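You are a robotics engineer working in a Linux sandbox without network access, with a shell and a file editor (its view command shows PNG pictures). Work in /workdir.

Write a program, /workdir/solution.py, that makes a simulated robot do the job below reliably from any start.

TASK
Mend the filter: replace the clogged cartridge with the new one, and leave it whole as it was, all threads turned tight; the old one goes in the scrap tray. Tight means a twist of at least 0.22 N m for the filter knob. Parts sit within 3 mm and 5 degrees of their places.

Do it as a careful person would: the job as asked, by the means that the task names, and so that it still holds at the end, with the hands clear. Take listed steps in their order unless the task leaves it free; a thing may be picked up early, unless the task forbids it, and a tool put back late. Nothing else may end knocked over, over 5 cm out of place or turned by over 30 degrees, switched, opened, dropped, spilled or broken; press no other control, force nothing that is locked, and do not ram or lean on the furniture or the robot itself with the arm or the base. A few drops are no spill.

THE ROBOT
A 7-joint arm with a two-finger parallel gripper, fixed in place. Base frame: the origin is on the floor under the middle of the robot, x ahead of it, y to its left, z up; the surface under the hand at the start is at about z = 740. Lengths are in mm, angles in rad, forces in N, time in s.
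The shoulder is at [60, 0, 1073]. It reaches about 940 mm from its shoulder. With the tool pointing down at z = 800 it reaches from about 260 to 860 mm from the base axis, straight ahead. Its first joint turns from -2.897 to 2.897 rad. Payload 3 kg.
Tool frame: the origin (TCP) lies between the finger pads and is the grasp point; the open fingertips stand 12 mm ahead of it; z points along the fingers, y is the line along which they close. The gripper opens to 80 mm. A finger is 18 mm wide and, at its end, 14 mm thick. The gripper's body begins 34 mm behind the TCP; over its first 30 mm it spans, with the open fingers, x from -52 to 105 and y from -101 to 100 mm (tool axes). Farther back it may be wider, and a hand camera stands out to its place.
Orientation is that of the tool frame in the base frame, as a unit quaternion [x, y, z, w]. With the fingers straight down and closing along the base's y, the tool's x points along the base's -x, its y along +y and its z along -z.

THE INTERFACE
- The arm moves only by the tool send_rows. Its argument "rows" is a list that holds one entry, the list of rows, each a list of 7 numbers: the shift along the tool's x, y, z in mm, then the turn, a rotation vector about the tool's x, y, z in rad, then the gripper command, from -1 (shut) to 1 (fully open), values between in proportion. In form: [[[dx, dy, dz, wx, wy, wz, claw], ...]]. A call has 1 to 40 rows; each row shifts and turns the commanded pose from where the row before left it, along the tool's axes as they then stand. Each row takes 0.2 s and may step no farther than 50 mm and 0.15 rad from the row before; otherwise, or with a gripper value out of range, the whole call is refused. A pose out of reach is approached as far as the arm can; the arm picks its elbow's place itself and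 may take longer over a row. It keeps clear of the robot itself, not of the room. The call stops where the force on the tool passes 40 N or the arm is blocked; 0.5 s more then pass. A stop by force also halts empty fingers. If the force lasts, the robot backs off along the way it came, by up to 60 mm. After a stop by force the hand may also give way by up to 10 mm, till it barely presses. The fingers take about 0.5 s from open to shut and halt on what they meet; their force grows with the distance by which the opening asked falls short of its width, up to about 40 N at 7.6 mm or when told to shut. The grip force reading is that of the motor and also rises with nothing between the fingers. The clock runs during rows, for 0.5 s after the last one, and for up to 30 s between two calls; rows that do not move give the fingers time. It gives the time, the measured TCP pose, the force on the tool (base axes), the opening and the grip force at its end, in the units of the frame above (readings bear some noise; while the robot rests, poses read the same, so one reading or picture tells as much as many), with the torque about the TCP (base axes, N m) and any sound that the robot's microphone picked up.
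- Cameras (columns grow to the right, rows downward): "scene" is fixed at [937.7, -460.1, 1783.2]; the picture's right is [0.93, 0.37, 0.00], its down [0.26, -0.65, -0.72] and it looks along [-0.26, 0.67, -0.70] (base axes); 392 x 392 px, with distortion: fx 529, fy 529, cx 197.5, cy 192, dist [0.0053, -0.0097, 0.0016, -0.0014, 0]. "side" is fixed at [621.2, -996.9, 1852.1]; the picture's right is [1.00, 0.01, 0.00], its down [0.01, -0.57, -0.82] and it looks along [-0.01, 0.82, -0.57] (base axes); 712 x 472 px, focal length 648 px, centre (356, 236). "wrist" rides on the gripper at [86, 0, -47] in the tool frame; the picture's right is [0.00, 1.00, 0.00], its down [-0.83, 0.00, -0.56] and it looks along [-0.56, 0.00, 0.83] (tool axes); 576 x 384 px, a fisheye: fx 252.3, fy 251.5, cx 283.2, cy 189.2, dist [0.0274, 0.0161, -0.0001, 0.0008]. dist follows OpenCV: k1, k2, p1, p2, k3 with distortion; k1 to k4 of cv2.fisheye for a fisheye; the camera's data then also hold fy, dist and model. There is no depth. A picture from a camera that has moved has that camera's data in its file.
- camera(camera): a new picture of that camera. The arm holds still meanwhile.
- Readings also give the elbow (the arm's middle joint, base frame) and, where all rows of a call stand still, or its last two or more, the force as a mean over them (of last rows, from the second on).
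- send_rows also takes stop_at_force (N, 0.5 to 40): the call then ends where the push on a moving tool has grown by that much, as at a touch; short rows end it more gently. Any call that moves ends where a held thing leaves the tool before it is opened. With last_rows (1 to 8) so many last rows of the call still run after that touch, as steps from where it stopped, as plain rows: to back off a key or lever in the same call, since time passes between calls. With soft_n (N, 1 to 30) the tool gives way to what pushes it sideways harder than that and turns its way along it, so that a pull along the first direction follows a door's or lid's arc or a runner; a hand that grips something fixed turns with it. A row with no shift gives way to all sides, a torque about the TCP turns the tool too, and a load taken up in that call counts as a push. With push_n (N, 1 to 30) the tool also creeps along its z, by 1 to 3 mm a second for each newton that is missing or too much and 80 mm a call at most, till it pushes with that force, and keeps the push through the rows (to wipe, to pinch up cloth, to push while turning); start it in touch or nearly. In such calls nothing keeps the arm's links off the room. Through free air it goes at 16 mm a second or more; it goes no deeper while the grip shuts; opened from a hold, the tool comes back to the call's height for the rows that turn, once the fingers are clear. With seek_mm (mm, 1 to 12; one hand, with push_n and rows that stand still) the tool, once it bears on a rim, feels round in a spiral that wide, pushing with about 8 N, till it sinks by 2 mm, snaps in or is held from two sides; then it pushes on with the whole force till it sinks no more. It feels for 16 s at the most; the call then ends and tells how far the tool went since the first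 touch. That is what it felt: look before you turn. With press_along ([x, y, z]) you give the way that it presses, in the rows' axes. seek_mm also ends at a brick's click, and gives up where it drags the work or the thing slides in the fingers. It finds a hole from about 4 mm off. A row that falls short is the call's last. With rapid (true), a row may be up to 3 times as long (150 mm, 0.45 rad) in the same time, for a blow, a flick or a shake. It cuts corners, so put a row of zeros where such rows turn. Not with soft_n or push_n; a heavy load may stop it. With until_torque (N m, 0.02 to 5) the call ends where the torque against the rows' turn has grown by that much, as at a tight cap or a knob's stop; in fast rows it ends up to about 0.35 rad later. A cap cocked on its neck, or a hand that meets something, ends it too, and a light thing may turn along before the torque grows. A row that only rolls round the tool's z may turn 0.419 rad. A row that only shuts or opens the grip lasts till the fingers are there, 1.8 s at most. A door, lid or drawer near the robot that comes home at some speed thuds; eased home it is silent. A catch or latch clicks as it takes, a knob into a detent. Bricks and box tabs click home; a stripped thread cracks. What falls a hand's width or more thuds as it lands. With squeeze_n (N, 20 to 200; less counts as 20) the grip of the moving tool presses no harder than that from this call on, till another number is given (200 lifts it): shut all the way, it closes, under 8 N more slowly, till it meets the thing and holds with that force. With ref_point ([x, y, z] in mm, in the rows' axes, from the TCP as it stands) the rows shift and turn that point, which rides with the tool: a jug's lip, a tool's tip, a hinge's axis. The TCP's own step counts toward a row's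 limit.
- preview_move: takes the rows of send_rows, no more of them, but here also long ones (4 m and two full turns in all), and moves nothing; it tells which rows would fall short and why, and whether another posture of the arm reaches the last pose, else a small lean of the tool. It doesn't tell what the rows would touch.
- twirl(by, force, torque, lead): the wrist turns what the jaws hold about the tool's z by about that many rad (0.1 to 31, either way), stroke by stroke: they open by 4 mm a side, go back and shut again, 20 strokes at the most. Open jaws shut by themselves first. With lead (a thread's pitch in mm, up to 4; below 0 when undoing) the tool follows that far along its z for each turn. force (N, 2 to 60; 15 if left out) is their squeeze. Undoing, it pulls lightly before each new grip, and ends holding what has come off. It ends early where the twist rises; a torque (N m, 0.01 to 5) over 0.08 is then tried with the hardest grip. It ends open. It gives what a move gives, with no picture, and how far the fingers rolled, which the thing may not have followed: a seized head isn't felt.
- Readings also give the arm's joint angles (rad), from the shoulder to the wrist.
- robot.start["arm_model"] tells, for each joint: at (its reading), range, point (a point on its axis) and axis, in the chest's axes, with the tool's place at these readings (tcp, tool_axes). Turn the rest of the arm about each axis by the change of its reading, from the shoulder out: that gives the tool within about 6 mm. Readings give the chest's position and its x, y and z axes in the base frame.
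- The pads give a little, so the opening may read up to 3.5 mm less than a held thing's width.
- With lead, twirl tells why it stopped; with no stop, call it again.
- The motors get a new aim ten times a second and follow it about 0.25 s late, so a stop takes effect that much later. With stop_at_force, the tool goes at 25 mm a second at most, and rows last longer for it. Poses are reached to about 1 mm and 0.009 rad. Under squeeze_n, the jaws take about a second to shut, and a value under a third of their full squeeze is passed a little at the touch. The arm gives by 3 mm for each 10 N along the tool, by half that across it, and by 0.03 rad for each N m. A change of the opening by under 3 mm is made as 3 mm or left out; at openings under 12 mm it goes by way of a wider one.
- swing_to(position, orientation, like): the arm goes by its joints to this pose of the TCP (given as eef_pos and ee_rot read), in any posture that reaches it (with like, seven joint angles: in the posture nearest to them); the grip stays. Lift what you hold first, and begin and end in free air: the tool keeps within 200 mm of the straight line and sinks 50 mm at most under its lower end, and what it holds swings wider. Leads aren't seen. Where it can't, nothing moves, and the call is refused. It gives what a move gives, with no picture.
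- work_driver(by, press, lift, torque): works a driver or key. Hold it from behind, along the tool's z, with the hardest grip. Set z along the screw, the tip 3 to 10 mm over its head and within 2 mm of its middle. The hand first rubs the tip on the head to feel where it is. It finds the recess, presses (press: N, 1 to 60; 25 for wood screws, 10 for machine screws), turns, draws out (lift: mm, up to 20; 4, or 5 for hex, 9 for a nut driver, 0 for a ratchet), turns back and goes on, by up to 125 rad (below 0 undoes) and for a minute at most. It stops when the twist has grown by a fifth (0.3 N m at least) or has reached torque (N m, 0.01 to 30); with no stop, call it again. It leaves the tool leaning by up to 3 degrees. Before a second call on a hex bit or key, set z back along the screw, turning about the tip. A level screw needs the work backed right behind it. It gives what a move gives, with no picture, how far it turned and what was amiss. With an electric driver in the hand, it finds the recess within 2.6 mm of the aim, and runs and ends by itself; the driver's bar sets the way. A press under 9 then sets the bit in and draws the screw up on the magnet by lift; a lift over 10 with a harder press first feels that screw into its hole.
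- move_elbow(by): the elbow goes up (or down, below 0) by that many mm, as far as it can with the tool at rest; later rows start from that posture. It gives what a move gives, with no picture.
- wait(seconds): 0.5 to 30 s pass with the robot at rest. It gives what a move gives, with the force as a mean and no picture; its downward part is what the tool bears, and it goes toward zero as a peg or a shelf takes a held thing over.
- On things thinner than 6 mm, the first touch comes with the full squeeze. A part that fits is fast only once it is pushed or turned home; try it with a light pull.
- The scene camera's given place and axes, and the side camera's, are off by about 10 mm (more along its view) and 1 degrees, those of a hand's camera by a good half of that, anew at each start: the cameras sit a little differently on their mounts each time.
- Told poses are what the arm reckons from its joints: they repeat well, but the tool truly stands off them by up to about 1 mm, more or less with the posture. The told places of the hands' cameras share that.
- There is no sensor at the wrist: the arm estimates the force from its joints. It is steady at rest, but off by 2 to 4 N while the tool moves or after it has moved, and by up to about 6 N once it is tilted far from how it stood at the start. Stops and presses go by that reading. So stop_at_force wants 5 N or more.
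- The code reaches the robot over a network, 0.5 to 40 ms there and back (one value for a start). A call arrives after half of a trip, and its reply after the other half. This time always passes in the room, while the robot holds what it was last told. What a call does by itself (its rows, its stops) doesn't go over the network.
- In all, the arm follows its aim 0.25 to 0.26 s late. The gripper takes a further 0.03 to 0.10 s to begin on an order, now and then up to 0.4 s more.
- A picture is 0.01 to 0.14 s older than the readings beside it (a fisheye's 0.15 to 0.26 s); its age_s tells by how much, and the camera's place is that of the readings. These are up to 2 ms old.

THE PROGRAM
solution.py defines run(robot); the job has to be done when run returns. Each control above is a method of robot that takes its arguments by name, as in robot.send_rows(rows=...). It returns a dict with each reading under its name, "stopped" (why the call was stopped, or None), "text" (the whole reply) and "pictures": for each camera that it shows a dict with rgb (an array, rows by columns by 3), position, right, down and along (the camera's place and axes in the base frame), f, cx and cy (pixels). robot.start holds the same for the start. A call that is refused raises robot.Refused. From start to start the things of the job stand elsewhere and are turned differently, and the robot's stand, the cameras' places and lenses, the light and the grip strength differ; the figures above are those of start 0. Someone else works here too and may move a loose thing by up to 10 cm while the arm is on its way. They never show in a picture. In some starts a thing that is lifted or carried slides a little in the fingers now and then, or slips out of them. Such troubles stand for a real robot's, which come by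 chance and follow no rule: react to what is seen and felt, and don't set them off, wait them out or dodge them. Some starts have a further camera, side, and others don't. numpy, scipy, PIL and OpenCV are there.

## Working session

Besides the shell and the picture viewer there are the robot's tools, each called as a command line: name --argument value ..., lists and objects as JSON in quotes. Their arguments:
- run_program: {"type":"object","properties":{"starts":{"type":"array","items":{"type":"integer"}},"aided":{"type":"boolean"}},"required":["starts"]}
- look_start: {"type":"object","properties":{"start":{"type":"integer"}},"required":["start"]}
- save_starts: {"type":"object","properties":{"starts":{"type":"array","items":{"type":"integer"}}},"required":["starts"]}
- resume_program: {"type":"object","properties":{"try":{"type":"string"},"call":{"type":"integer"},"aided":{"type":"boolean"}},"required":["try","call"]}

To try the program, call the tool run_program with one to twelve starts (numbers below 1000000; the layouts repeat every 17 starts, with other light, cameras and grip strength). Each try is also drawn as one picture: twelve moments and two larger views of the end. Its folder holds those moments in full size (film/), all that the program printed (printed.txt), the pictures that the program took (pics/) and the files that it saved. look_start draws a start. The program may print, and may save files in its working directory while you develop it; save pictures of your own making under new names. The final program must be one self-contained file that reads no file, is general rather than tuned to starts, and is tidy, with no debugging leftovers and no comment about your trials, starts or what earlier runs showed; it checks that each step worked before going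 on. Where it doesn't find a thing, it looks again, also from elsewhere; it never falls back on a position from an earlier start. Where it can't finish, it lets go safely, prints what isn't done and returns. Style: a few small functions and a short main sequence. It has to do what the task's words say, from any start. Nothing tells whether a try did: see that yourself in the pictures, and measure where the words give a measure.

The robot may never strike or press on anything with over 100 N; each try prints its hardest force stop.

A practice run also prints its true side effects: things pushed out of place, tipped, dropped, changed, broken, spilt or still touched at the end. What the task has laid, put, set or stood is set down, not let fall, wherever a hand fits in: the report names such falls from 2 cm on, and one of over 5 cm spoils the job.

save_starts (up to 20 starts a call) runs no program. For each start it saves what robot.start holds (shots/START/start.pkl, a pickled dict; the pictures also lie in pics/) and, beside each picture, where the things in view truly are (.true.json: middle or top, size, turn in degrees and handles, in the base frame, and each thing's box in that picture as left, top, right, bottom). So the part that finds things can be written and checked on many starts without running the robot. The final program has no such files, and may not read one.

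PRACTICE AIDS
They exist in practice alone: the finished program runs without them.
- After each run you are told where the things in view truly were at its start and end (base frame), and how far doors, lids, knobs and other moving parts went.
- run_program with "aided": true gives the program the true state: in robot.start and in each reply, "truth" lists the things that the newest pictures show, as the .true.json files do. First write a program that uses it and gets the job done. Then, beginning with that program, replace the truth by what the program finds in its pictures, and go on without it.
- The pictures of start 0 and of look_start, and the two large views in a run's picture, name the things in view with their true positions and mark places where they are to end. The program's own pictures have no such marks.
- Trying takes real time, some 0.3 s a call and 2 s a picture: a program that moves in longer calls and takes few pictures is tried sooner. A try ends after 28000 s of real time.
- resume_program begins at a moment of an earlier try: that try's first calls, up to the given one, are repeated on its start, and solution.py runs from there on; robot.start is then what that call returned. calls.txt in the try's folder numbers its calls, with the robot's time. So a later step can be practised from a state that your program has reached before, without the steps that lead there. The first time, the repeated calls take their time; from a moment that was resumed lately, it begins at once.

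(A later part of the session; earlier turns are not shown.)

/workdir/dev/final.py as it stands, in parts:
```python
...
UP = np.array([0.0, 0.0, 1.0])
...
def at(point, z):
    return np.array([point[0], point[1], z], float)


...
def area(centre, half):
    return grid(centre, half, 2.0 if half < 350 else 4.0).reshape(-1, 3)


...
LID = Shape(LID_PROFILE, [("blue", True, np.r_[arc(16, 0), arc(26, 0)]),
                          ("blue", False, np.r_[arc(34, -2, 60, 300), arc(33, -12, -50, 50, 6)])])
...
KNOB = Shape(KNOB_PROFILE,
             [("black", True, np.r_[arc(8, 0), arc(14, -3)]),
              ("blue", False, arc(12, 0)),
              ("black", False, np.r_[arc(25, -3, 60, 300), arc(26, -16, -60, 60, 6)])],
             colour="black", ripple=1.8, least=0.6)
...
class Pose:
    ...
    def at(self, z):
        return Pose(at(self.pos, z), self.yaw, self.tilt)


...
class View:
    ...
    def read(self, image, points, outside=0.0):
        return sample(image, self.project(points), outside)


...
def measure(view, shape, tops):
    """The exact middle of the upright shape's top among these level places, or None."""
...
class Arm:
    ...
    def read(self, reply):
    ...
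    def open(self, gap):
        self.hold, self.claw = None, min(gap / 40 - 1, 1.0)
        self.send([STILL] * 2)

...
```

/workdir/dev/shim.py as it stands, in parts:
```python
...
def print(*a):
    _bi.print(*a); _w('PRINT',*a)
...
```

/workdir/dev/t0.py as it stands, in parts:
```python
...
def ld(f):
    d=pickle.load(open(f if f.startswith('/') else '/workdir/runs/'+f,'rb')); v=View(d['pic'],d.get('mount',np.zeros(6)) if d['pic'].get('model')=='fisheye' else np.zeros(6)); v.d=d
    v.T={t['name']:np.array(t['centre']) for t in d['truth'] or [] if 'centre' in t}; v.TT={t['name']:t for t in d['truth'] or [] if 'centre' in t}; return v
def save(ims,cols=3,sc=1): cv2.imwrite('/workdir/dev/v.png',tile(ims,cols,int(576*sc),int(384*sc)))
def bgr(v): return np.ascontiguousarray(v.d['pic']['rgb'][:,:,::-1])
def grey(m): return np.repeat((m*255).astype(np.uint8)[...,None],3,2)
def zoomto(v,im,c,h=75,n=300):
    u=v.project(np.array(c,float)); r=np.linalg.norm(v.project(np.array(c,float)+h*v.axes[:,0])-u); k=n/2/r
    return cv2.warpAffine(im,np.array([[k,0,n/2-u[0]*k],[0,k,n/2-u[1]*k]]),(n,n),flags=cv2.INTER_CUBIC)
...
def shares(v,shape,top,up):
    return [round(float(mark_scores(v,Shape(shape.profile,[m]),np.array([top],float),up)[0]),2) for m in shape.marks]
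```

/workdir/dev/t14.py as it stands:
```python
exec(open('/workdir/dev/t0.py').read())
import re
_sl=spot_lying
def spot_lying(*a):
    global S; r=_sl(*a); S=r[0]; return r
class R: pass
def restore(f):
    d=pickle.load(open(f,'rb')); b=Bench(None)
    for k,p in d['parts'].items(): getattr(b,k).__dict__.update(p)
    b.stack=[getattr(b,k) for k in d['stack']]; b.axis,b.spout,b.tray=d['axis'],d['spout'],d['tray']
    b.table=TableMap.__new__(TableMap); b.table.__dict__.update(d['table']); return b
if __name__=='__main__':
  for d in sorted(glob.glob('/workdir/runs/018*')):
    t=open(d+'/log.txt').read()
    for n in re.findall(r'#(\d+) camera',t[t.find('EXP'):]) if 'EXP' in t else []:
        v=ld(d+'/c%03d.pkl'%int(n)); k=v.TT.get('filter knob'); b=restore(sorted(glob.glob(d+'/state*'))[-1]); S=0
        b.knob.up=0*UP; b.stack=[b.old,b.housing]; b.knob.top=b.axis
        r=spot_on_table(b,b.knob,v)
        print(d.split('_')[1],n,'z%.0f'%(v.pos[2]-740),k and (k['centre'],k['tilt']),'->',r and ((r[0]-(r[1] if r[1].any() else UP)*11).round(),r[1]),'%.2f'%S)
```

```bash
cd /workdir/dev && cat > t30.py <<'E'
__name__='x'; exec(open('/workdir/dev/t14.py').read())
ims=[]
for n in (33,46,56):
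    v=ld('029_start70007/c%03d.pkl'%n)
    K=at(v.T['filter knob'],894)
    print(n,K,shares(v,KNOB,K,UP),measure(v,KNOB,area(at(K,894),60)),measure(v,LID,area(at(K,872),60)))
    ims+= [bgr(v),grey(v.colour['black']),cv2.resize(np.hstack([zoomto(v,bgr(v),K,55),zoomto(v,grey(v.colour['black']),K,55)]),(576,288))]
save(ims,3,0.9)
E
python t30.py; cut -c1-250 ../runs/029_start70010/log.txt | grep -v '^     TRUE' | awk '/#14[0-9] /,/#185 /' | head -90; grep -A1 -E '#(15[0-9]|16[0-9]|17[0-9]) camera' ../runs/029_start70010/log.txt | grep TRUE
```

```text
33 [385. 548. 894.] [1.0, 1.0, 0.56] [384.2 548.1 894. ] [385.7 548.5 872. ]
46 [372. 528. 894.] [1.0, 1.0, 0.15] [357.2 488.  894. ] [385.5 547.  872. ]
56 [372. 528. 894.] [0.92, 1.0, 0.5] None [385.3 546.9 872. ]
  #140 send 2r [0. 0. 0.] c0.48  t459.6 [667.0, 137.1, 1008.9] F [-0.8, -0.7, -0.2] Tz 0.04 gap 58.9  
   = choose . knob . -> (Pose([667.6 135.1 756. ] yaw-az 20 tilt 0),Hold(knob [-0.  0. -6.] tilt 0 turn 0)) 
  #141 send 7r [ 0.2 -2.   0.9] c0.48  t461.9 [667.6, 134.7, 1008.3] F [-1.0, -1.6, -0.9] Tz -0.04 gap 58.9  
  #142 send 40r [  0.3   0.7 196.3] c0.48 {'stop_at_force': 7} t470.5 [667.7, 135.5, 811.9] F [-1.0, -1.4, 0.0] Tz 0.1 gap 58.9  
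  #143 send 4r [ 0.3 -0.2 -0.1] c0.48  t471.8 [667.6, 135.4, 811.9] F [-1.0, -1.5, -0.1] Tz 0.11 gap 58.9  
  #144 camera wrist
   = spot_on_table . knob . -> ([668.06 134.87 762.  ],[0. 0. 1.]) 
  #145 send 4r [-0.2 -0.8 20.9] c0.48  t473.2 [667.1, 134.6, 790.9] F [-0.5, -0.9, -0.1] Tz 0.14 gap 58.9  
  #146 send 4r [-1.  -0.3 -0.1] c0.48  t474.6 [668.8, 135.3, 791.0] F [-0.9, -0.8, -0.5] Tz 0.08 gap 58.9  
  #147 send 4r [ 0.9  0.  -0. ] c0.48  t475.9 [667.9, 134.7, 791.2] F [-0.6, -1.0, -0.9] Tz 0.02 gap 58.9  
  #148 send 12r [-0.3 -0.  35.2] c0.48 {'stop_at_force': 7} t478.8 [667.9, 134.4, 756.3] F [-0.3, -1.5, -1.4] Tz 0.15 gap 58.9  
>> grasp . knob
  #149 send 2r [0. 0. 0.] c-1.00 {'squeeze_n': 30} t479.9 [667.9, 134.5, 756.4] F [-0.3, -1.2, -1.6] Tz 0.16 gap 37.3  
>> put_on_rod .
   = choose . knob . -> (Pose([702.7 302.1 894.4] yaw-az -0 tilt -0)) 
   = low_way . Pose([702.7 302.1 894.4] yaw-az -0 tilt -0) -> 31 31 31 81 113 113 121 159 163 173 177 177 177 177 
  #150 send 37r [-110.6  129.7 -161.6] c-1.00  t487.9 [702.2, 301.0, 917.5] F [-1.7, -1.3, -0.1] Tz -0.02 gap 37.0  
  #151 camera wrist
   = check_hold . . -> None offset [-0.31  0.   -5.6 ] tilt -0.3
   = find_filter . . -> None [702.77 302.25 872.  ]
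  #152 send 4r [-0.7  0.9  0.1] c-1.00  t489.3 [702.1, 302.6, 917.5] F [-1.2, -1.3, 0.1] Tz 0.06 gap 37.0  
  #153 send 4r [-0.1 -0.6  0.1] c-1.00  t490.7 [702.7, 302.1, 917.2] F [-0.7, -1.2, -0.1] Tz 0.1 gap 37.0  
  #154 send 10r [-0.   0.  28.8] c-1.00 {'stop_at_force': 7} t492.9 [703.5, 301.1, 901.3] F [0.0, -1.8, 0.8] Tz 0.29 gap 37.0 STOP stopped in row 8: touch 
  #155 send 5r [ 0.5  1.3 12.9] c-1.00 {'stop_at_force': 7} t494.1 [703.5, 301.1, 901.2] F [0.7, -2.6, 0.5] Tz 0.28 gap 37.0 STOP stopped in row 3: touch 
  #156 camera wrist
   = check_hold . . -> None offset [-0.31  0.   -5.6 ] tilt -0.3
  #157 send 4r [0. 0. 0.] c-1.00 {'push_n': 8, 'seek_mm': 5, 'press_along': [-0.0023932732213537604, 0.0015088026830273706, 0.9999959978708673]} t511.2 [703.7, 301.3, 900.6] F [-5.1, -1.4, 8.8] Tz 0.08 gap 37.0  the tool went since the first touch: [
  #158 send 5r [-0.1 -0.  12.2] c-1.00 {'stop_at_force': 7} t512.5 [703.6, 301.4, 900.6] F [-1.9, 0.2, 0.6] Tz -0.02 gap 37.0 STOP stopped in row 3: touch 
  #159 send 5r [-0.1 -0.1 12.2] c-1.00 {'stop_at_force': 7} t513.5 [703.6, 301.3, 900.6] F [-2.3, 1.2, 0.7] Tz -0.03 gap 37.0 STOP stopped in row 3: touch 
  #160 camera wrist
   = check_hold . . -> None offset [-0.31  0.   -5.6 ] tilt -0.3
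  #161 send 4r [0. 0. 0.] c-1.00 {'push_n': 8, 'seek_mm': 5, 'press_along': [-0.003475362200090132, -0.0028118657938624586, 0.9999900075842437]} t530.7 [710.9, 304.2, 902.2] F [-8.5, -2.4, 8.7] Tz 0.02 gap 37.0  the tool went since the first touch: [
  #162 send 5r [-0.1 -0.  13.8] c-1.00 {'stop_at_force': 7} t531.9 [710.7, 303.5, 901.6] F [-5.6, -3.3, 1.3] Tz 0.16 gap 37.0 STOP stopped in row 3: touch 
  #163 send 5r [-0.6  0.6 13.2] c-1.00 {'stop_at_force': 7} t533.0 [711.2, 303.4, 901.6] F [-5.7, -2.7, 0.7] Tz 0.27 gap 37.0 STOP stopped in row 3: touch 
  #164 camera wrist
   = check_hold . . -> None offset [-0.31  0.   -5.6 ] tilt -0.3
  #165 send 4r [0. 0. 0.] c-1.00 {'push_n': 8, 'seek_mm': 5, 'press_along': [-0.009742172504468497, -0.002260504092412608, 0.999949988847513]} t550.0 [710.3, 302.2, 899.7] F [-10.4, -3.5, 11.0] Tz -0.06 gap 37.0  the tool went since the first touch: 
PRINT Trying to screw the knob on: the knob does not go down on the rod
>> free_hand .
>> park .
   = free_spot . knob -> [755.26 138.01 740.  ] 
  #166 send 4r [ 0.1  0.  -9. ] c-1.00  t551.4 [710.3, 301.4, 901.9] F [-7.0, -2.2, -0.5] Tz -0.09 gap 37.0  
  #167 send 4r [-0.3  0.7 -6.8] c-1.00  t552.7 [711.3, 303.3, 910.4] F [-1.4, -1.7, 0.4] Tz 0.02 gap 37.0  
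   = choose . knob . -> (Pose([754.9 137.9 756.4] yaw-az 0 tilt -0)) 
   = low_way . Pose([754.9 137.9 756.4] yaw-az 0 tilt -0) -> 177 177 177 177 173 163 159 139 127 127 113 113 82 31 
  #168 send 34r [  10.1 -170.3  139. ] c-1.00  t560.1 [756.3, 138.8, 770.4] F [-1.0, -0.3, 0.1] Tz -0.1 gap 36.8  
  #169 camera wrist
   = check_hold . . -> None offset [-0.31  0.   -5.6 ] tilt -0.3
>> stand . [755.26 138.01 740.  ]
  #170 send 4r [ 1.5 -0.6  0. ] c-1.00  t561.4 [755.5, 137.6, 770.5] F [-0.9, -0.3, 0.4] Tz 0.07 gap 36.8  
  #171 send 10r [ 0.4  0.5 29.1] c-1.00 {'stop_at_force': 7} t563.2 [756.1, 137.8, 760.7] F [-1.3, -0.4, 0.9] Tz -0.02 gap 36.8 STOP stopped in row 6: touch 
  #172 send 7r [ 1.   0.4 19.3] c-1.00 {'stop_at_force': 7} t564.4 [755.4, 137.9, 760.9] F [-1.2, -1.0, 0.5] Tz -0.05 gap 36.8 STOP stopped in row 3: touch 
  #173 send 2r [0. 0. 0.] c0.48  t565.5 [755.4, 137.8, 760.8] F [-0.8, -0.7, 0.4] Tz -0.01 gap 58.9  
  #174 send 5r [  0.2   0.1 -45. ] c0.48  t567.0 [755.1, 138.2, 805.5] F [-0.7, -0.2, -1.6] Tz -0.09 gap 58.9  
  #175 send 10r [   0.5   -0.4 -202.5] c0.48  t569.6 [754.8, 138.2, 1008.2] F [-0.3, -1.1, 0.0] Tz -0.14 gap 58.9  
>> screw_on . knob
>> put_on . knob
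  #176 send 4r [-0.8 -0.4  0.2] c0.48  t570.9 [756.3, 137.7, 1008.0] F [-0.4, -1.6, 0.0] Tz -0.05 gap 58.9  
  #177 camera wrist
   = spot_lying . LYING_KNOB [..] -> (0.15760308794998765,[748.68 128.82 758.5 ],[ 0.32 -0.95  0.  ]) 
   = spot_dropped_knob . [..] [..] -> ([750.79 138.82 762.  ],[0. 0. 0.]) 
   = spot_on_table . knob . -> ([750.79 138.82 762.  ],[0. 0. 0.]) 
   = spot_tray . [470.73 461.19 765.  ] 220 -> None 
>> look_down_on . knob
  #178 send 5r [-34.8   2.1  -0.1] c0.48  t572.9 [789.9, 146.7, 1007.6] F [-0.7, -1.7, 0.4] Tz -0.05 gap 58.9  
  #179 send 16r [ 0.1 -0.1 77.6] c0.48 {'stop_at_force': 7} t576.6 [790.2, 146.3, 930.4] F [0.0, -0.4, 0.0] Tz 0.24 gap 58.9  
  #180 send 4r [0.1 0.4 0.4] c0.48  t577.9 [789.4, 147.0, 929.6] F [0.0, -0.7, 0.0] Tz 0.21 gap 58.9  
  #181 camera wrist
   = spot_lying . LYING_KNOB [..] -> (0.09999636180299598,[736.2 131.  758.5],[-0.4   0.91  0.  ]) 
   = spot_dropped_knob . [..] [..] -> ([751.91 138.34 762.  ],[0. 0. 0.]) 
   = spot_on_table . knob . -> ([751.91 138.34 762.  ],[0. 0. 0.]) 
>> right_knob . knob
   = choose . knob . -> (Pose([751.9 138.3 756. ] yaw-az -40 tilt 0),Hold(knob [-0.  0. -6.] tilt 0 turn 0)) 
  #182 send 2r [0. 0. 0.] c-1.00 {'squeeze_n': 30} t580.1 [789.4, 147.1, 929.6] F [-0.1, -0.9, -0.2] Tz 0.14 gap 0.0  
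  #183 send 6r [  0.2   0.  -78.4] c-1.00  t581.8 [789.1, 146.9, 1007.8] F [-0.4, -1.4, -1.5] Tz 0.11 gap 0.0  
  #184 send 11r [ 35.4 -12.2  -0.2] c-1.00  t584.5 [752.4, 138.5, 1008.4] F [-0.3, -0.2, -0.2] Tz 0.06 gap 0.0  
  #185 send 39r [  0.5  -0.4 194.4] c-1.00 {'stop_at_force': 7} t592.9 [752.1, 138.4, 812.5] F [-1.0, -1.0, 0.0] Tz 0.17 gap 0.0  
     TRUE N[704.0, 301.0, 813.0] y-109.0 t0 H[703.0, 301.0, 818.0] y-49.0 t0 K[702.0, 300.0, 905.0] y-137.0 t0 O[469.0, 461.0, 793.0] y-43.0 t0 T[478.0, 460.0, 752.0] y-65.0 t0
     TRUE N[704.0, 301.0, 813.0] y-109.0 t0 H[703.0, 301.0, 818.0] y-49.0 t0 K[703.0, 300.0, 889.0] y-137.0 t0 O[469.0, 461.0, 793.0] y-43.0 t0 T[478.0, 460.0, 752.0] y-65.0 t0
     TRUE N[703.0, 301.0, 813.0] y-109.0 t0 H[703.0, 301.0, 818.0] y-49.0 t0 K[703.0, 300.0, 889.0] y-138.0 t0 O[469.0, 461.0, 793.0] y-43.0 t0 T[478.0, 460.0, 752.0] y-65.0 t0
     TRUE N[707.0, 302.0, 815.0] y-108.0 t3 H[707.0, 302.0, 820.0] y-48.0 t3 K[710.0, 302.0, 891.0] y-136.0 t3 O[469.0, 461.0, 793.0] y-43.0 t0 T[478.0, 460.0, 752.0] y-65.0 t0
     TRUE N[705.0, 299.0, 813.0] y-106.0 t0 H[704.0, 299.0, 818.0] y-48.0 t0 K[754.0, 138.0, 761.0] y-143.0 t4 O[469.0, 461.0, 793.0] y-43.0 t0 T[478.0, 460.0, 752.0] y-65.0 t0
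     TRUE N[705.0, 299.0, 813.0] y-106.0 t0 H[704.0, 299.0, 818.0] y-48.0 t0 K[753.0, 137.0, 751.0] y-143.0 t0 O[469.0, 461.0, 793.0] y-43.0 t0
```

View /workdir/dev/v.png

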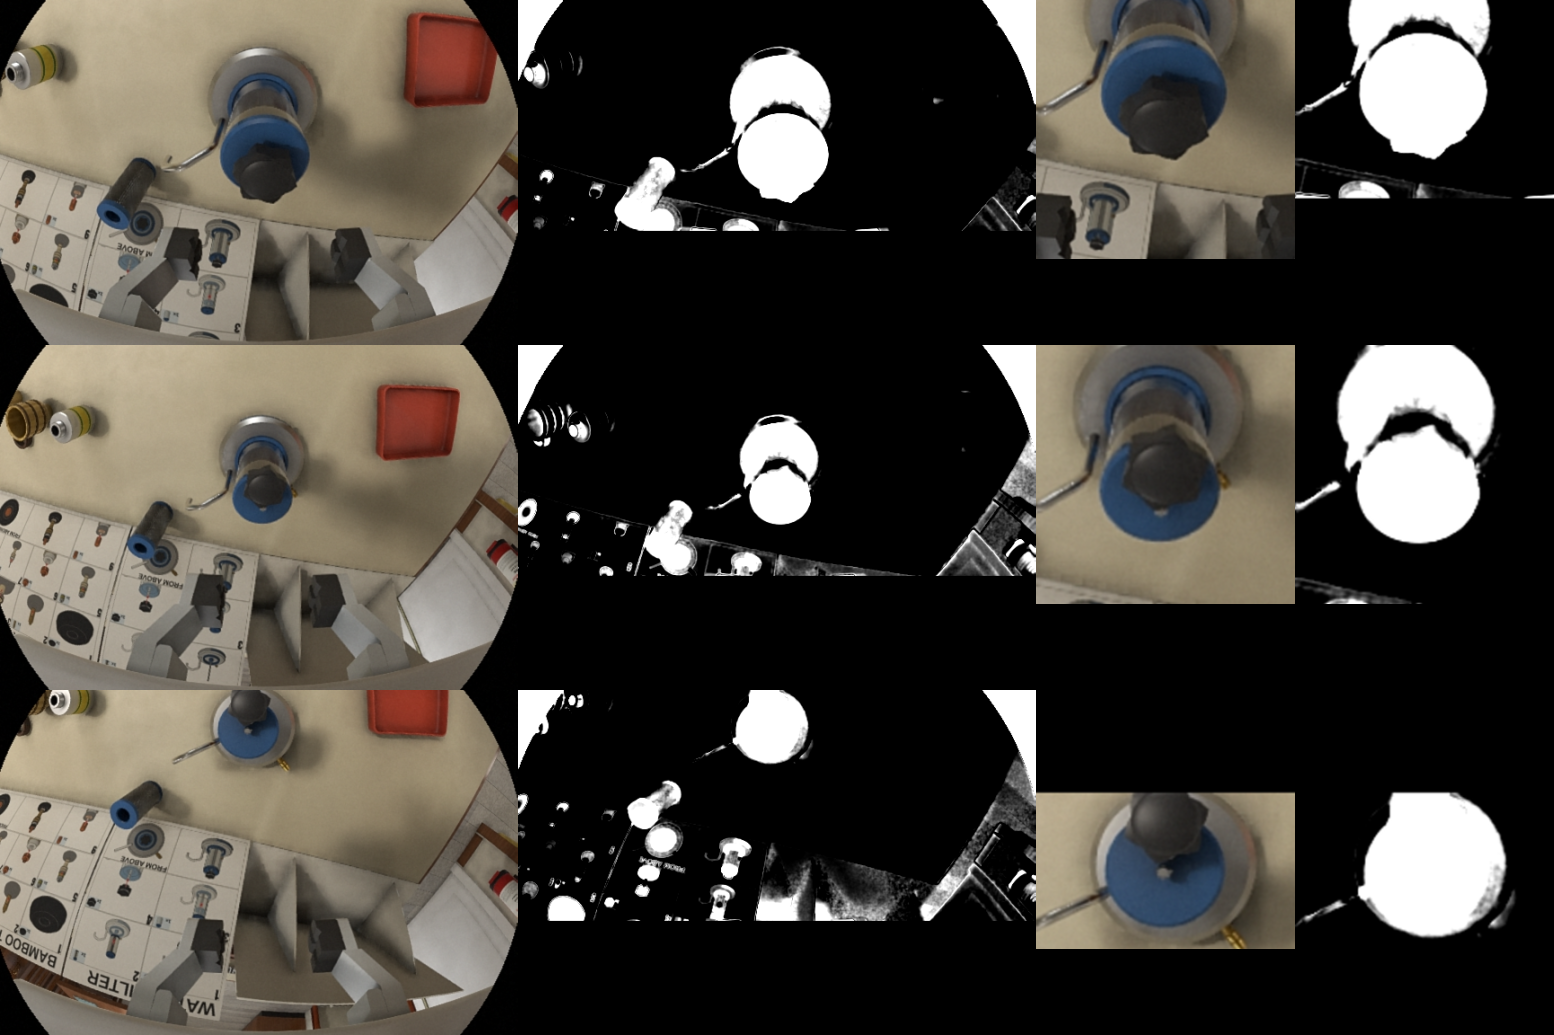

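```bash
cd /workdir/dev && cut -c1-330 ../runs/029_start70005/log.txt | awk '/#72 /,/#82 /'; echo ------; cut -c1-230 ../runs/029_start70006/log.txt | awk '/>> take_off . housing/,/>> scrap/' ; grep -o 'H\[[^]]*\] y\S* t\S*' ../runs/029_start70006/log.txt | uniq -c
```

```text
  #72 send 2r [0. 0. 0.] c0.65  t305.9 [740.1, 265.0, 1008.6] F [-0.2, 0.8, 0.1] Tz -0.18 gap 65.8  
   = choose . clogged cartridge . -> (Pose([739.3 264.3 856. ] yaw-az 0 tilt 0),Hold(clogged cartridge [-0.  0. -6.] tilt 0 turn 0)) 
  #73 send 20r [ 1.2 -0.5 96.6] c0.65 {'stop_at_force': 7} t311.0 [738.5, 264.2, 912.2] F [-0.1, 0.8, 2.1] Tz 0.02 gap 65.8  
  #74 send 4r [-0.8 -0.2  0.2] c0.65  t312.4 [738.8, 264.6, 912.3] F [0.0, -0.2, 0.6] Tz 0.03 gap 65.8  
  #75 camera wrist
     TRUE N[807.0, 124.0, 789.0] y21.0 t0 H[671.0, 77.0, 794.0] y-53.0 t0 K[592.0, 177.0, 751.0] y-43.0 t0 O[739.0, 265.0, 813.0] y-45.0 t0 T[496.0, 425.0, 752.0] y-19.0 t0
   = spot_on_rod . clogged cartridge . -> ([739.68 264.38 862.  ],[0. 0. 1.]) 
  #76 send 4r [-0.8 -0.5 21.3] c0.65  t313.8 [740.0, 264.2, 891.1] F [-1.1, 0.1, 0.8] Tz -0.15 gap 65.8  
  #77 send 12r [ 0.2  0.3 35.1] c0.65 {'stop_at_force': 7} t316.7 [740.0, 264.1, 856.5] F [0.2, -0.8, 0.6] Tz -0.21 gap 65.8  
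>> grasp . clogged cartridge
  #78 send 2r [0. 0. 0.] c-1.00 {'squeeze_n': 30} t317.5 [740.0, 264.0, 856.7] F [-0.4, 0.3, 0.1] Tz 0.06 gap 42.6 STOP stopped in row 1: the force on the tool passed its limit at 40 N (the readings are from after the stop) stops so far: 1, the hardest at 40 N
  #79 send 4r [ 0. -0. -9.] c-1.00  t318.9 [740.3, 263.9, 865.6] F [0.0, -0.4, -1.4] Tz 0.01 gap 42.7  stops so far: 1, the hardest at 40 N
   = choose . clogged cartridge . -> (Pose([496.9 423.8 857.7] yaw-az -20 tilt -0)) 
   = low_way . Pose([496.9 423.8 857.7] yaw-az -20 tilt -0) -> 254 254 254 254 208 208 208 208 208 208 108 108 133 133 133 133 133 133 133 133 133 133 
  #80 send 40r [ 78.  112.9   7. ] c-1.00  t327.4 [626.3, 339.8, 858.5] F [0.3, 0.1, -0.6] Tz 0.16 gap 42.6  stops so far: 1, the hardest at 40 N
  #81 send 27r [ 84.7 128.8 -13.6] c-1.00  t333.4 [497.5, 425.4, 872.5] F [0.9, -0.4, -0.7] Tz 0.08 gap 42.6  stops so far: 1, the hardest at 40 N
  #82 camera wrist
------
>> take_off . housing
  #48 send 10r [   1.3   -0.1 -203.9] c0.48  t249.3 [638.5, 142.8, 1007.4] F [-4.6, -0.1, -0.6] Tz 0.09 gap 58.8  
  #49 send 35r [-71.5 -83.   -0.4] c0.48  t256.9 [702.9, 300.1, 1007.4] F [-3.3, -0.9, -0.9] Tz 0.15 gap 58.8  
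  #50 camera wrist
     TRUE N[816.0, 221.0, 789.0] y-83.0 t0 H[704.0, 300.0, 818.0] y-45.0 t0 K[639.0, 142.0, 751.0] y-49.0 t0 O[704.0, 301.0, 813.0] y-45.0 t0 T[509.0, 391.0, 752.0] y-55.0 t0
   = spot_on_rod . housing . -> ([703.57 300.72 872.  ],[0. 0. 1.]) 
   = spot_tray . [509.65 393.73 765.  ] 220 -> None 
  #51 send 2r [0. 0. 0.] c1.00  t258.1 [702.9, 300.2, 1007.4] F [-3.3, -1.0, -0.9] Tz 0.15 gap 79.8  
   = choose . housing . -> (Pose([703.6 300.7 864. ] yaw-az 0 tilt 0),Hold(housing [-0. -0. -8.] tilt 0 turn 0)) 
  #52 send 18r [-0.8  0.3 85.4] c1.00 {'stop_at_force': 7} t262.7 [703.1, 300.6, 923.0] F [-2.4, -0.2, 0.4] Tz 0.07 gap 79.8  
  #53 send 4r [-0.5 -0.1  1. ] c1.00  t264.0 [703.1, 300.6, 922.2] F [-3.7, 0.1, 1.4] Tz 0.03 gap 79.8  
  #54 camera wrist
     TRUE N[816.0, 221.0, 789.0] y-83.0 t0 H[704.0, 300.0, 818.0] y-45.0 t0 K[639.0, 142.0, 751.0] y-49.0 t0 O[704.0, 301.0, 813.0] y-45.0 t0 T[509.0, 391.0, 752.0] y-55.0 t0
   = spot_on_rod . housing . -> ([703.7  300.93 872.  ],[0. 0. 1.]) 
  #55 send 4r [-0.7  0.1 23.2] c1.00  t265.4 [704.0, 301.4, 899.3] F [-3.3, -0.1, -0.2] Tz 0.0 gap 79.8  
  #56 send 12r [ 0.5 -0.3 35.3] c1.00 {'stop_at_force': 7} t268.3 [704.7, 300.7, 863.7] F [-1.7, -0.6, -0.1] Tz 0.07 gap 79.8  
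>> grasp . housing
  #57 send 2r [0. 0. 0.] c-1.00 {'squeeze_n': 30} t269.4 [704.8, 300.7, 863.8] F [-1.4, -0.6, 0.1] Tz 0.08 gap 56.7  
>> park .
   = free_spot . housing -> [754.82  81.05 740.  ] 
  #58 send 4r [-0.  0. -9.] c-1.00  t270.8 [704.3, 300.9, 873.1] F [-2.5, -1.0, -2.2] Tz -0.11 gap 56.7  
   = choose . housing . -> (Pose([755.6  81.4 839.8] yaw-az 20 tilt 0)) 
   = low_way . Pose([755.6  81.4 839.8] yaw-az 20 tilt 0) -> 261 261 261 261 261 237 153 149 148 127 127 115 115 115 115 115 115 115 
  #59 send 40r [  30.5 -135.6   12.2] c-1.00  t279.4 [736.0, 164.4, 860.9] F [-2.0, 0.4, -1.3] Tz 0.16 gap 56.7  
  #60 send 16r [ 19.7 -83.9   6.1] c-1.00  t283.1 [755.7, 80.2, 855.3] F [-2.2, 0.8, -1.8] Tz -0.02 gap 56.7  
  #61 camera wrist
     TRUE N[816.0, 221.0, 789.0] y-83.0 t0 H[755.0, 79.0, 810.0] y-44.0 t0 K[639.0, 142.0, 751.0] y-49.0 t0 O[704.0, 301.0, 813.0] y-45.0 t0 T[509.0, 391.0, 752.0] y-55.0 t0
   = check_hold . . -> None offset [ 1.4  -0.   -8.96] tilt -0.1
>> stand . [754.82  81.05 740.  ]
  #62 send 4r [-1.   1.1 -0. ] c-1.00  t284.4 [756.1, 81.5, 855.1] F [-2.0, -0.3, -0.9] Tz 0.0 gap 56.7  
  #63 send 11r [-0.1  0.2 31.1] c-1.00 {'stop_at_force': 7} t286.6 [756.3, 82.0, 839.9] F [-1.8, 0.5, 0.6] Tz 0.11 gap 56.7 STOP stopped in row 8: touch 
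  #64 send 2r [0. 0. 0.] c1.00  t287.7 [756.3, 82.0, 839.9] F [-1.5, 0.6, 0.1] Tz 0.08 gap 79.8  
  #65 send 5r [  0.1   0.  -45. ] c1.00  t289.2 [755.5, 81.7, 884.5] F [-1.1, -1.0, -2.2] Tz -0.01 gap 79.8  
>> scrap . clogged cartridge
     14 H[704.0, 301.0, 818.0] y-45.0 t0
      3 H[704.0, 300.0, 818.0] y-45.0 t0
      1 H[755.0, 79.0, 810.0] y-44.0 t0
     10 H[755.0, 81.0, 794.0] y-44.0 t0
     14 H[832.0, 161.0, 769.0] y-35.0 t90
      1 H[747.0, 83.0, 824.0] y65.0 t90
      2 H[741.0, 71.0, 769.0] y66.0 t90
      1 H[752.0, 80.0, 848.0] y-20.0 t0
      2 H[751.0, 83.0, 794.0] y-20.0 t0
      1 H[705.0, 302.0, 955.0] y-12.0 t0
      4 H[704.0, 302.0, 818.0] y-12.0 t0
      2 H[704.0, 301.0, 818.0] y-12.0 t0
      1 H[703.0, 300.0, 818.0] y-28.0 t0
      1 H[704.0, 301.0, 818.0] y-28.0 t0
```

```bash
cd /workdir/dev && grep -n -E 'camera|TRUE|^>>|PRINT|STOP' ../runs/029_start70006/log.txt | cut -c1-200 | awk '/>> scrap/,/right_knob|>> screw_on/' | head -90
```

```text
113:>> scrap . clogged cartridge
116:  #68 camera wrist
117:     TRUE N[816.0, 221.0, 789.0] y-83.0 t0 H[755.0, 81.0, 794.0] y-44.0 t0 K[639.0, 142.0, 751.0] y-49.0 t0 O[704.0, 301.0, 813.0] y-45.0 t0 T[509.0, 391.0, 752.0] y-55.0 t0
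121:  #70 camera wrist
122:     TRUE N[816.0, 221.0, 789.0] y-83.0 t0 H[755.0, 81.0, 794.0] y-44.0 t0 K[639.0, 142.0, 751.0] y-49.0 t0 O[704.0, 301.0, 813.0] y-45.0 t0 T[509.0, 391.0, 752.0] y-55.0 t0
129:  #74 camera wrist
130:     TRUE N[816.0, 221.0, 789.0] y-83.0 t0 H[755.0, 81.0, 794.0] y-44.0 t0 K[639.0, 142.0, 751.0] y-49.0 t0 O[704.0, 301.0, 813.0] y-45.0 t0 T[509.0, 391.0, 752.0] y-55.0 t0
135:>> grasp . clogged cartridge
142:  #82 camera wrist
143:     TRUE N[816.0, 221.0, 789.0] y-83.0 t0 H[755.0, 81.0, 794.0] y-44.0 t0 K[639.0, 142.0, 751.0] y-49.0 t0 O[510.0, 393.0, 828.0] y-39.0 t0 T[509.0, 391.0, 752.0] y-55.0 t0
146:>> stand . [510.94 394.36 744.  ]
148:  #84 send 17r [ 0.5 -0.4 50.8] c-1.00 {'stop_at_force': 7} t328.1 [512.5, 395.9, 836.2] F [-3.0, -1.5, 1.7] Tz 0.07 gap 42.0 STOP stopped in row 14: touch 
153:  #89 camera wrist
154:     TRUE N[816.0, 221.0, 789.0] y-83.0 t0 H[755.0, 81.0, 794.0] y-44.0 t0 K[639.0, 142.0, 751.0] y-49.0 t0 O[512.0, 395.0, 793.0] y-40.0 t0 T[509.0, 391.0, 752.0] y-55.0 t0
157:>> put_on . new cartridge
159:  #91 camera wrist
160:     TRUE N[816.0, 221.0, 789.0] y-83.0 t0 H[755.0, 81.0, 794.0] y-44.0 t0 K[639.0, 142.0, 751.0] y-49.0 t0 O[512.0, 395.0, 793.0] y-40.0 t0 T[509.0, 391.0, 752.0] y-55.0 t0
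168:  #96 camera wrist
169:     TRUE N[816.0, 221.0, 789.0] y-83.0 t0 H[755.0, 81.0, 794.0] y-44.0 t0 K[639.0, 142.0, 751.0] y-49.0 t0 O[512.0, 395.0, 793.0] y-40.0 t0 T[509.0, 391.0, 752.0] y-55.0 t0
174:>> grasp . new cartridge
176:>> put_on_rod .
180:  #102 camera wrist
181:     TRUE N[703.0, 300.0, 951.0] y-75.0 t1 H[755.0, 81.0, 794.0] y-44.0 t0 K[639.0, 142.0, 751.0] y-49.0 t0 O[512.0, 395.0, 793.0] y-40.0 t0 T[509.0, 391.0, 752.0] y-55.0 t0
188:  #107 send 8r [ 2.5 -0.1 23.7] c-1.00 {'stop_at_force': 7} t379.6 [704.0, 301.4, 855.9] F [-2.5, 0.6, 0.3] Tz 0.05 gap 43.9 STOP stopped in row 8: touch 
193:  #112 camera wrist
194:     TRUE N[704.0, 301.0, 813.0] y-74.0 t0 H[755.0, 81.0, 794.0] y-44.0 t0 K[639.0, 142.0, 751.0] y-49.0 t0 O[512.0, 395.0, 793.0] y-40.0 t0 T[509.0, 391.0, 752.0] y-55.0 t0
197:>> put_on . housing
199:  #114 camera wrist
200:     TRUE N[704.0, 301.0, 813.0] y-74.0 t0 H[755.0, 81.0, 794.0] y-44.0 t0 K[639.0, 142.0, 751.0] y-49.0 t0 O[512.0, 395.0, 793.0] y-40.0 t0
207:  #118 camera wrist
208:     TRUE N[704.0, 301.0, 813.0] y-74.0 t0 H[832.0, 161.0, 769.0] y-35.0 t90 K[639.0, 142.0, 751.0] y-49.0 t0 O[512.0, 395.0, 793.0] y-40.0 t0 T[509.0, 391.0, 752.0] y-55.0 t0
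211:  #120 camera wrist
212:     TRUE N[704.0, 301.0, 813.0] y-74.0 t0 H[832.0, 161.0, 769.0] y-35.0 t90 K[639.0, 142.0, 751.0] y-49.0 t0 O[512.0, 395.0, 793.0] y-40.0 t0
216:  #122 camera wrist
217:     TRUE N[704.0, 301.0, 813.0] y-74.0 t0 H[832.0, 161.0, 769.0] y-35.0 t90 K[639.0, 142.0, 751.0] y-49.0 t0 O[512.0, 395.0, 793.0] y-40.0 t0
221:  #124 camera wrist
222:     TRUE N[704.0, 301.0, 813.0] y-74.0 t0 H[832.0, 161.0, 769.0] y-35.0 t90 K[639.0, 142.0, 751.0] y-49.0 t0 O[512.0, 395.0, 793.0] y-40.0 t0 T[509.0, 391.0, 752.0] y-55.0 t0
226:  #126 camera wrist
227:     TRUE N[704.0, 301.0, 813.0] y-74.0 t0 H[832.0, 161.0, 769.0] y-35.0 t90 K[639.0, 142.0, 751.0] y-49.0 t0 O[512.0, 395.0, 793.0] y-40.0 t0
231:  #128 camera wrist
232:     TRUE N[704.0, 301.0, 813.0] y-74.0 t0 H[832.0, 161.0, 769.0] y-35.0 t90 K[639.0, 142.0, 751.0] y-49.0 t0 O[512.0, 395.0, 793.0] y-40.0 t0 T[509.0, 391.0, 752.0] y-55.0 t0
236:  #130 camera wrist
237:     TRUE N[704.0, 301.0, 813.0] y-74.0 t0 H[832.0, 161.0, 769.0] y-35.0 t90 K[639.0, 142.0, 751.0] y-49.0 t0 O[512.0, 395.0, 793.0] y-40.0 t0
241:  #132 camera wrist
242:     TRUE N[704.0, 301.0, 813.0] y-74.0 t0 H[832.0, 161.0, 769.0] y-35.0 t90 K[639.0, 142.0, 751.0] y-49.0 t0 O[512.0, 395.0, 793.0] y-40.0 t0
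246:  #134 camera wrist
247:     TRUE N[704.0, 301.0, 813.0] y-74.0 t0 H[832.0, 161.0, 769.0] y-35.0 t90 K[639.0, 142.0, 751.0] y-49.0 t0 O[512.0, 395.0, 793.0] y-40.0 t0 T[509.0, 391.0, 752.0] y-55.0 t0
251:  #136 camera wrist
252:     TRUE N[704.0, 301.0, 813.0] y-74.0 t0 H[832.0, 161.0, 769.0] y-35.0 t90 K[639.0, 142.0, 751.0] y-49.0 t0 O[512.0, 395.0, 793.0] y-40.0 t0
256:  #138 camera wrist
257:     TRUE N[704.0, 301.0, 813.0] y-74.0 t0 H[832.0, 161.0, 769.0] y-35.0 t90 K[639.0, 142.0, 751.0] y-49.0 t0 O[512.0, 395.0, 793.0] y-40.0 t0 T[509.0, 391.0, 752.0] y-55.0 t0
261:  #140 camera wrist
262:     TRUE N[704.0, 301.0, 813.0] y-74.0 t0 H[832.0, 161.0, 769.0] y-35.0 t90 K[639.0, 142.0, 751.0] y-49.0 t0 O[512.0, 395.0, 793.0] y-40.0 t0
265:PRINT Trying to put the housing on: the housing is not to be seen
266:>> free_hand .
267:>> put_on . housing
271:  #144 camera wrist
272:     TRUE N[704.0, 301.0, 813.0] y-74.0 t0 H[832.0, 161.0, 769.0] y-35.0 t90 K[639.0, 142.0, 751.0] y-49.0 t0 O[512.0, 395.0, 793.0] y-40.0 t0
276:>> look_down_on . housing
280:  #148 camera wrist
281:     TRUE N[704.0, 301.0, 813.0] y-74.0 t0 H[832.0, 161.0, 769.0] y-35.0 t90 K[639.0, 142.0, 751.0] y-49.0 t0 O[512.0, 395.0, 793.0] y-40.0 t0 T[509.0, 391.0, 752.0] y-55.0 t0
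292:>> grasp . housing Hold(housing [-95.6  -0.    8.4] tilt 95 turn -90)
294:>> park .
299:  #158 camera wrist
300:     TRUE N[704.0, 301.0, 813.0] y-74.0 t0 H[747.0, 83.0, 824.0] y65.0 t90 K[639.0, 142.0, 751.0] y-49.0 t0 O[512.0, 395.0, 793.0] y-40.0 t0 T[509.0, 391.0, 752.0] y-55.0 t0
302:>> stand . [750.82  81.05 740.  ]
304:  #160 send 24r [ 5.9 -0.3 70.6] c-1.00 {'stop_at_force': 7} t498.2 [788.8, 64.3, 768.4] F [-2.9, -1.9, 1.4] Tz 0.07 gap 56.9 STOP stopped in row 22: touch 
307:>> look_down_on . housing
312:  #167 camera wrist
313:     TRUE N[704.0, 301.0, 813.0] y-74.0 t0 H[741.0, 71.0, 769.0] y66.0 t90 K[639.0, 142.0, 751.0] y-49.0 t0 O[512.0, 395.0, 793.0] y-40.0 t0
320:  #172 camera wrist
321:     TRUE N[704.0, 301.0, 813.0] y-74.0 t0 H[741.0, 71.0, 769.0] y66.0 t90 K[639.0, 142.0, 751.0] y-49.0 t0 O[512.0, 395.0, 793.0] y-40.0 t0
333:>> grasp . housing Hold(housing [ 7.7 -0.  -2.1] tilt -75 turn 0)
335:>> park .
340:  #183 camera wrist
341:     TRUE N[704.0, 301.0, 813.0] y-74.0 t0 H[752.0, 80.0, 848.0] y-20.0 t0 K[639.0, 142.0, 751.0] y-49.0 t0 O[512.0, 395.0, 793.0] y-40.0 t0 T[509.0, 391.0, 752.0] y-55.0 t0
343:>> stand . [750.82  81.05 740.  ]
345:  #185 send 23r [-66.7  -0.1  17.1] c-1.00 {'stop_at_force': 7} t558.4 [751.1, 82.4, 841.3] F [-8.0, 0.5, 0.1] Tz -0.96 gap 57.1 STOP stopped in row 20: touch 
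348:>> look_down_on . housing
353:  #192 camera wrist
354:     TRUE N[704.0, 301.0, 813.0] y-74.0 t0 H[751.0, 83.0, 794.0] y-20.0 t0 K[639.0, 142.0, 751.0] y-49.0 t0 O[512.0, 395.0, 793.0] y-40.0 t0
362:  #198 camera wrist
363:     TRUE N[704.0, 301.0, 813.0] y-74.0 t0 H[751.0, 83.0, 794.0] y-20.0 t0 K[639.0, 142.0, 751.0] y-49.0 t0 O[512.0, 395.0, 793.0] y-40.0 t0 T[509.0, 391.0, 752.0] y-55.0 t0
367:>> grasp . housing
369:>> put_on_rod .
374:  #204 camera wrist
375:     TRUE N[704.0, 301.0, 813.0] y-74.0 t0 H[705.0, 302.0, 955.0] y-12.0 t0 K[639.0, 142.0, 751.0] y-49.0 t0 O[512.0, 395.0, 793.0] y-40.0 t0 T[509.0, 391.0, 752.0] y-55.0 t0
381:  #208 send 8r [-0.  -0.  23.8] c-1.00 {'stop_at_force': 7} t614.3 [703.9, 301.6, 863.9] F [-3.6, -2.3, -0.4] Tz 0.13 gap 57.5 STOP stopped in row 8: touch 
386:  #213 camera wrist
387:     TRUE N[704.0, 301.0, 813.0] y-74.0 t0 H[704.0, 302.0, 818.0] y-12.0 t0 K[639.0, 142.0, 751.0] y-49.0 t0 O[512.0, 395.0, 793.0] y-40.0 t0 T[509.0, 391.0, 752.0] y-55.0 t0
```

```bash
cd /workdir/dev && cut -c1-250 ../runs/029_start70006/log.txt | sed -n '195,212p'; ls /workdir/runs/029_start70006 | grep -v -E 'pkl|\.st'; cat /workdir/runs/029_start70006/printed.txt | head -40
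```

```text
   = spot_on_rod . new cartridge . -> ([704.36 302.16 862.  ],[0. 0. 1.]) 
   = spot_tray . [508.85 395.98 765.  ] 220 -> None 
>> put_on . housing
  #113 send 11r [  15.1 -223.2   -0.1] c0.65  t389.9 [754.6, 82.5, 1008.8] F [-3.0, -0.5, -0.7] Tz 0.06 gap 65.7  
  #114 camera wrist
     TRUE N[704.0, 301.0, 813.0] y-74.0 t0 H[755.0, 81.0, 794.0] y-44.0 t0 K[639.0, 142.0, 751.0] y-49.0 t0 O[512.0, 395.0, 793.0] y-40.0 t0
   = spot_on_table . housing . -> ([754.9   81.02 848.  ],[0. 0. 1.]) 
   = spot_tray . [508.85 395.98 765.  ] 220 -> None 
  #115 send 2r [0. 0. 0.] c1.00  t391.3 [754.6, 82.6, 1008.8] F [-3.1, -0.4, -0.6] Tz 0.05 gap 79.8  
   = choose . housing . -> (Pose([754.9  81.  840. ] yaw-az 0 tilt 0),Hold(housing [-0.  0. -8.] tilt 0 turn 0)) 
  #116 send 23r [ -0.   -1.5 110.8] c1.00 {'stop_at_force': 7} t396.9 [755.1, 80.4, 898.3] F [-2.3, -0.2, 1.3] Tz 0.13 gap 79.8  
  #117 send 4r [0.1 0.6 0.3] c1.00  t398.2 [754.5, 81.2, 898.5] F [-3.3, 0.4, -0.1] Tz 0.13 gap 79.8  
  #118 camera wrist
     TRUE N[704.0, 301.0, 813.0] y-74.0 t0 H[832.0, 161.0, 769.0] y-35.0 t90 K[639.0, 142.0, 751.0] y-49.0 t0 O[512.0, 395.0, 793.0] y-40.0 t0 T[509.0, 391.0, 752.0] y-55.0 t0
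   = spot_on_table . housing . -> None 
  #119 send 7r [  -0.5   -0.4 -109.5] c1.00  t400.4 [755.5, 80.2, 1007.5] F [-2.0, -0.4, 0.3] Tz 0.11 gap 79.8  
  #120 camera wrist
     TRUE N[704.0, 301.0, 813.0] y-74.0 t0 H[832.0, 161.0, 769.0] y-35.0 t90 K[639.0, 142.0, 751.0] y-49.0 t0 O[512.0, 395.0, 793.0] y-40.0 t0
calls.txt
film
film.png
log.txt
pics
printed.txt
solution.py
Trying to put the housing on: the housing is not to be seen
The filter has its new cartridge and is closed tight; the old one is in the tray.
```

```bash
cd /workdir/dev && cat > t31.py <<'E'
__name__='x'; exec(open('/workdir/dev/t14.py').read())
ims=[bgr(ld('029_start70006/c%03d.pkl'%n)) for n in (112,114,118,120)]
save(ims,2,1.2)
E
python t31.py
```

```text
(no output)
```

View /workdir/dev/v.png

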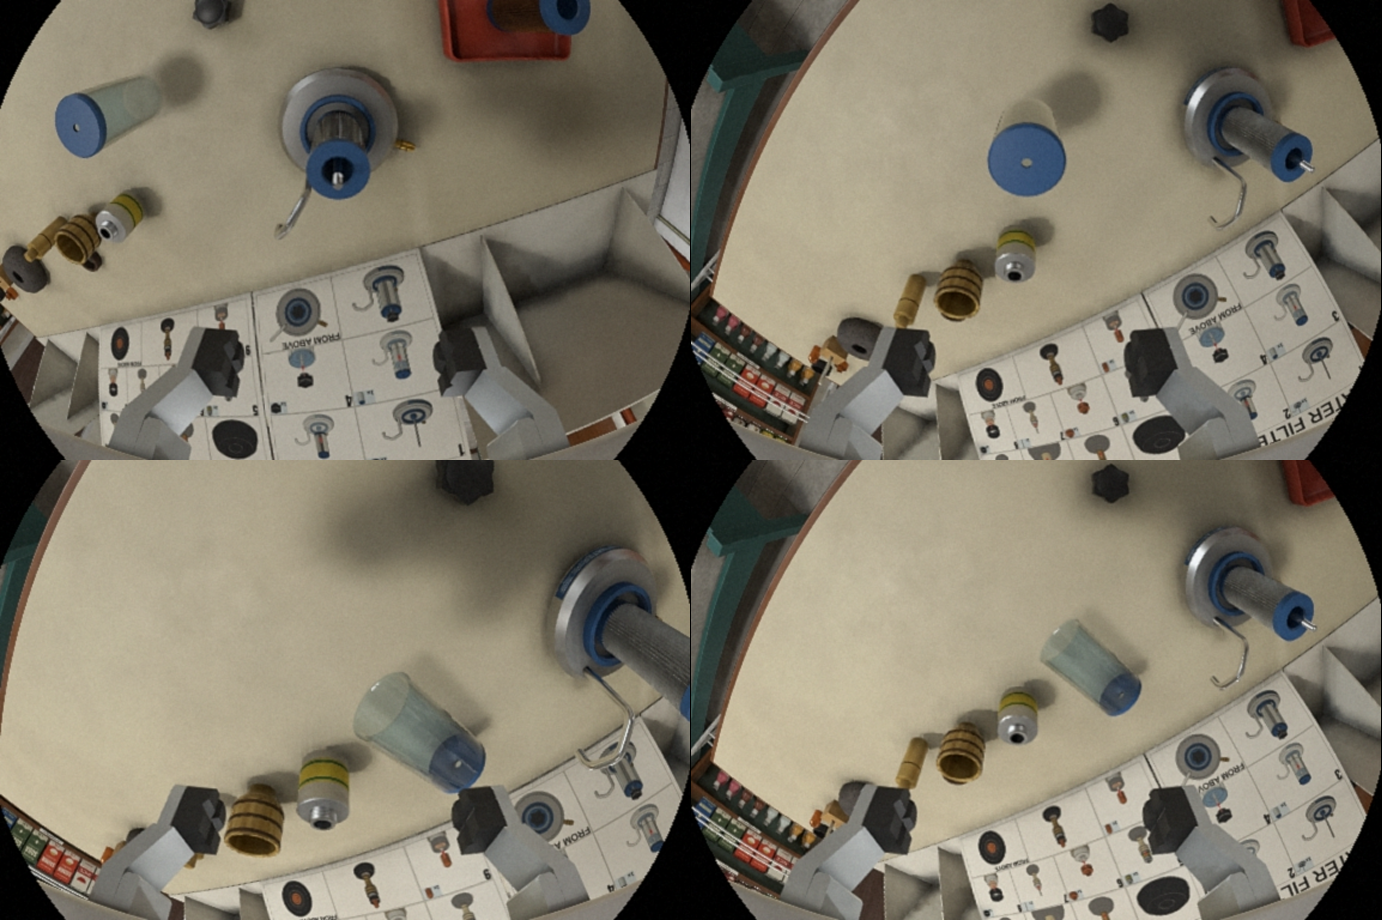

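```bash
cd /workdir/dev && ls; cat x_drop.py; ls /workdir/runs | tail -15; head -50 /workdir/runs/029_start70007/calls.txt | tail -15 | cut -c1-150; ls /workdir/runs/029_start70007/*.st | head; grep -h -o 'the knob slipped' /workdir/runs/02[3-9]*/printed.txt | wc -l; for f in /workdir/runs/0{1[5-9],2[0-9]}*/log.txt; do grep -q INJECT $f || grep -B1 -H 'knob slipped' $f | grep send | cut -c1-170; done
```

```text
KU.pkl
KV.pkl
M.pkl
MM.pkl
arm2.py
bak
base.py
build.sh
cal.py
e1.py
e2.py
e3.py
e4.py
e5.py
e6.py
e7.py
ed.py
final.py
final_013.py
geo.py
geo2.py
geo3.py
ls.py
m_scene.png
m_sidea.png
m_sideb.png
m_wrista.png
m_wristb.png
mont.py
mov.py
p1_head.py
p2_vision.py
p3_arm.py
p4_job.py
rec.py
shim.py
show.py
sum.py
t0.py
t1.py
t10.py
t11.py
t12.py
t13.py
t14.py
t15.py
t16.py
t17.py
t18.py
t19.py
t2.py
t20.py
t21.py
t22.py
t23.py
t24.py
t25.py
t26.py
t27.py
t3.py
t30.py
t31.py
t4.py
t5.py
t6.py
t7.py
t8.py
t9.py
top.py
v.png
vis.py
x_drop.py
x_env.py
x_knob.py
zoom.py

# test fixture: lets go of the part at a random place of one or two carries
_move=Arm.move; _plan={}; _count={}
def _move2(s,pose,via=(),within=3.0):
    if s.hold and len(via):
        n=s.hold.part.name; k=_count[n]=_count.get(n,0)+1
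        if (n,k) in _plan:
            rows=s.rows_through([*via,pose],12); m=max(1,int(len(rows)*_plan.pop((n,k)))); h=s.hold
            s.send(rows[:m]); s.hold=None; _w('INJECT drop',n,k,'at',s.pos,'bottom',(s.pos+h.points()@s.axes.T)[:,2].min()-740)
            s.claw=(h.part.width+5)/40-1; s.send((rows[m:]+[STILL]*3)[:3]); s.hold=h; s.claw=-1.0; s.send([STILL]*3)
            via=()
    return _move(s,pose,via,within)
Arm.move=_move2
_run2=run
def run(robot):
    rng=np.random.default_rng(int(abs(robot.start['pictures']['scene']['position'][0])*10)+SEED)
    for i in rng.choice(len(CASES),COUNT,replace=False): _plan[CASES[i]]=rng.uniform(0.1,1)
    _w('PLAN',_plan); _run2(robot)
ALL=[('knob',1),('housing',1),('clogged cartridge',1),('new cartridge',1),('housing',2),('knob',2)]
SEED=1; COUNT=2; CASES=ALL
028_start5010
028_start5011
028_start5012
029_start5007
029_start5011
029_start70001
029_start70002
029_start70003
029_start70004
029_start70005
029_start70006
029_start70007
029_start70008
029_start70009
029_start70010
36 128.4 s twirl
37 190.5 s twirl
38 236.3 s twirl
39 237.3 s send_rows
40 238.7 s send_rows
41 240.5 s send_rows
42 241.6 s send_rows
43 243.5 s send_rows
44 252.0 s send_rows
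45 252.7 s send_rows
46 252.7 s camera
47 255.5 s send_rows
48 259.2 s send_rows
49 260.5 s send_rows
50 260.5 s camera
/workdir/runs/029_start70007/state000.st
/workdir/runs/029_start70007/state025.st
/workdir/runs/029_start70007/state029.st
/workdir/runs/029_start70007/state038.st
/workdir/runs/029_start70007/state039.st
/workdir/runs/029_start70007/state041.st
/workdir/runs/029_start70007/state043.st
/workdir/runs/029_start70007/state046.st
/workdir/runs/029_start70007/state098.st
/workdir/runs/029_start70007/state104.st
3
/workdir/runs/017_start8/log.txt-  #133 send 36r [-154.6   70.1 -161.6] c-1.00  t468.3 [715.0, 125.1, 830.4] F [-1.6, -0.3, 2.1] Tz 0.04 gap 5.2 STOP stopped in row 14: t
/workdir/runs/017_start8/log.txt-  #146 send 31r [-118.2   53.1 -161. ] c-1.00  t493.7 [706.3, 117.5, 805.8] F [0.4, 1.7, -1.8] Tz 0.05 gap 21.2 STOP stopped in row 5: th
/workdir/runs/023_start909/log.txt-  #154 send 38r [-114.1  127.8 -160.5] c-1.00  t483.8 [749.4, 79.4, 778.5] F [0.6, -1.5, 0.0] Tz -0.05 gap 0.0 STOP stopped in row 9: t
/workdir/runs/029_start70005/log.txt-  #218 send 39r [-168.9   32.6 -160.4] c-1.00  t629.0 [668.0, 222.0, 851.8] F [-0.2, 1.0, -0.1] Tz -0.1 gap 0.0 STOP stopped in row 2
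/workdir/runs/029_start70007/log.txt-  #41 send 36r [-152.8  -75.1  136.4] c-1.00  t240.5 [368.1, 517.7, 917.7] F [-0.5, 0.5, -1.2] Tz -0.1 gap 15.6 STOP stopped in row 7
```

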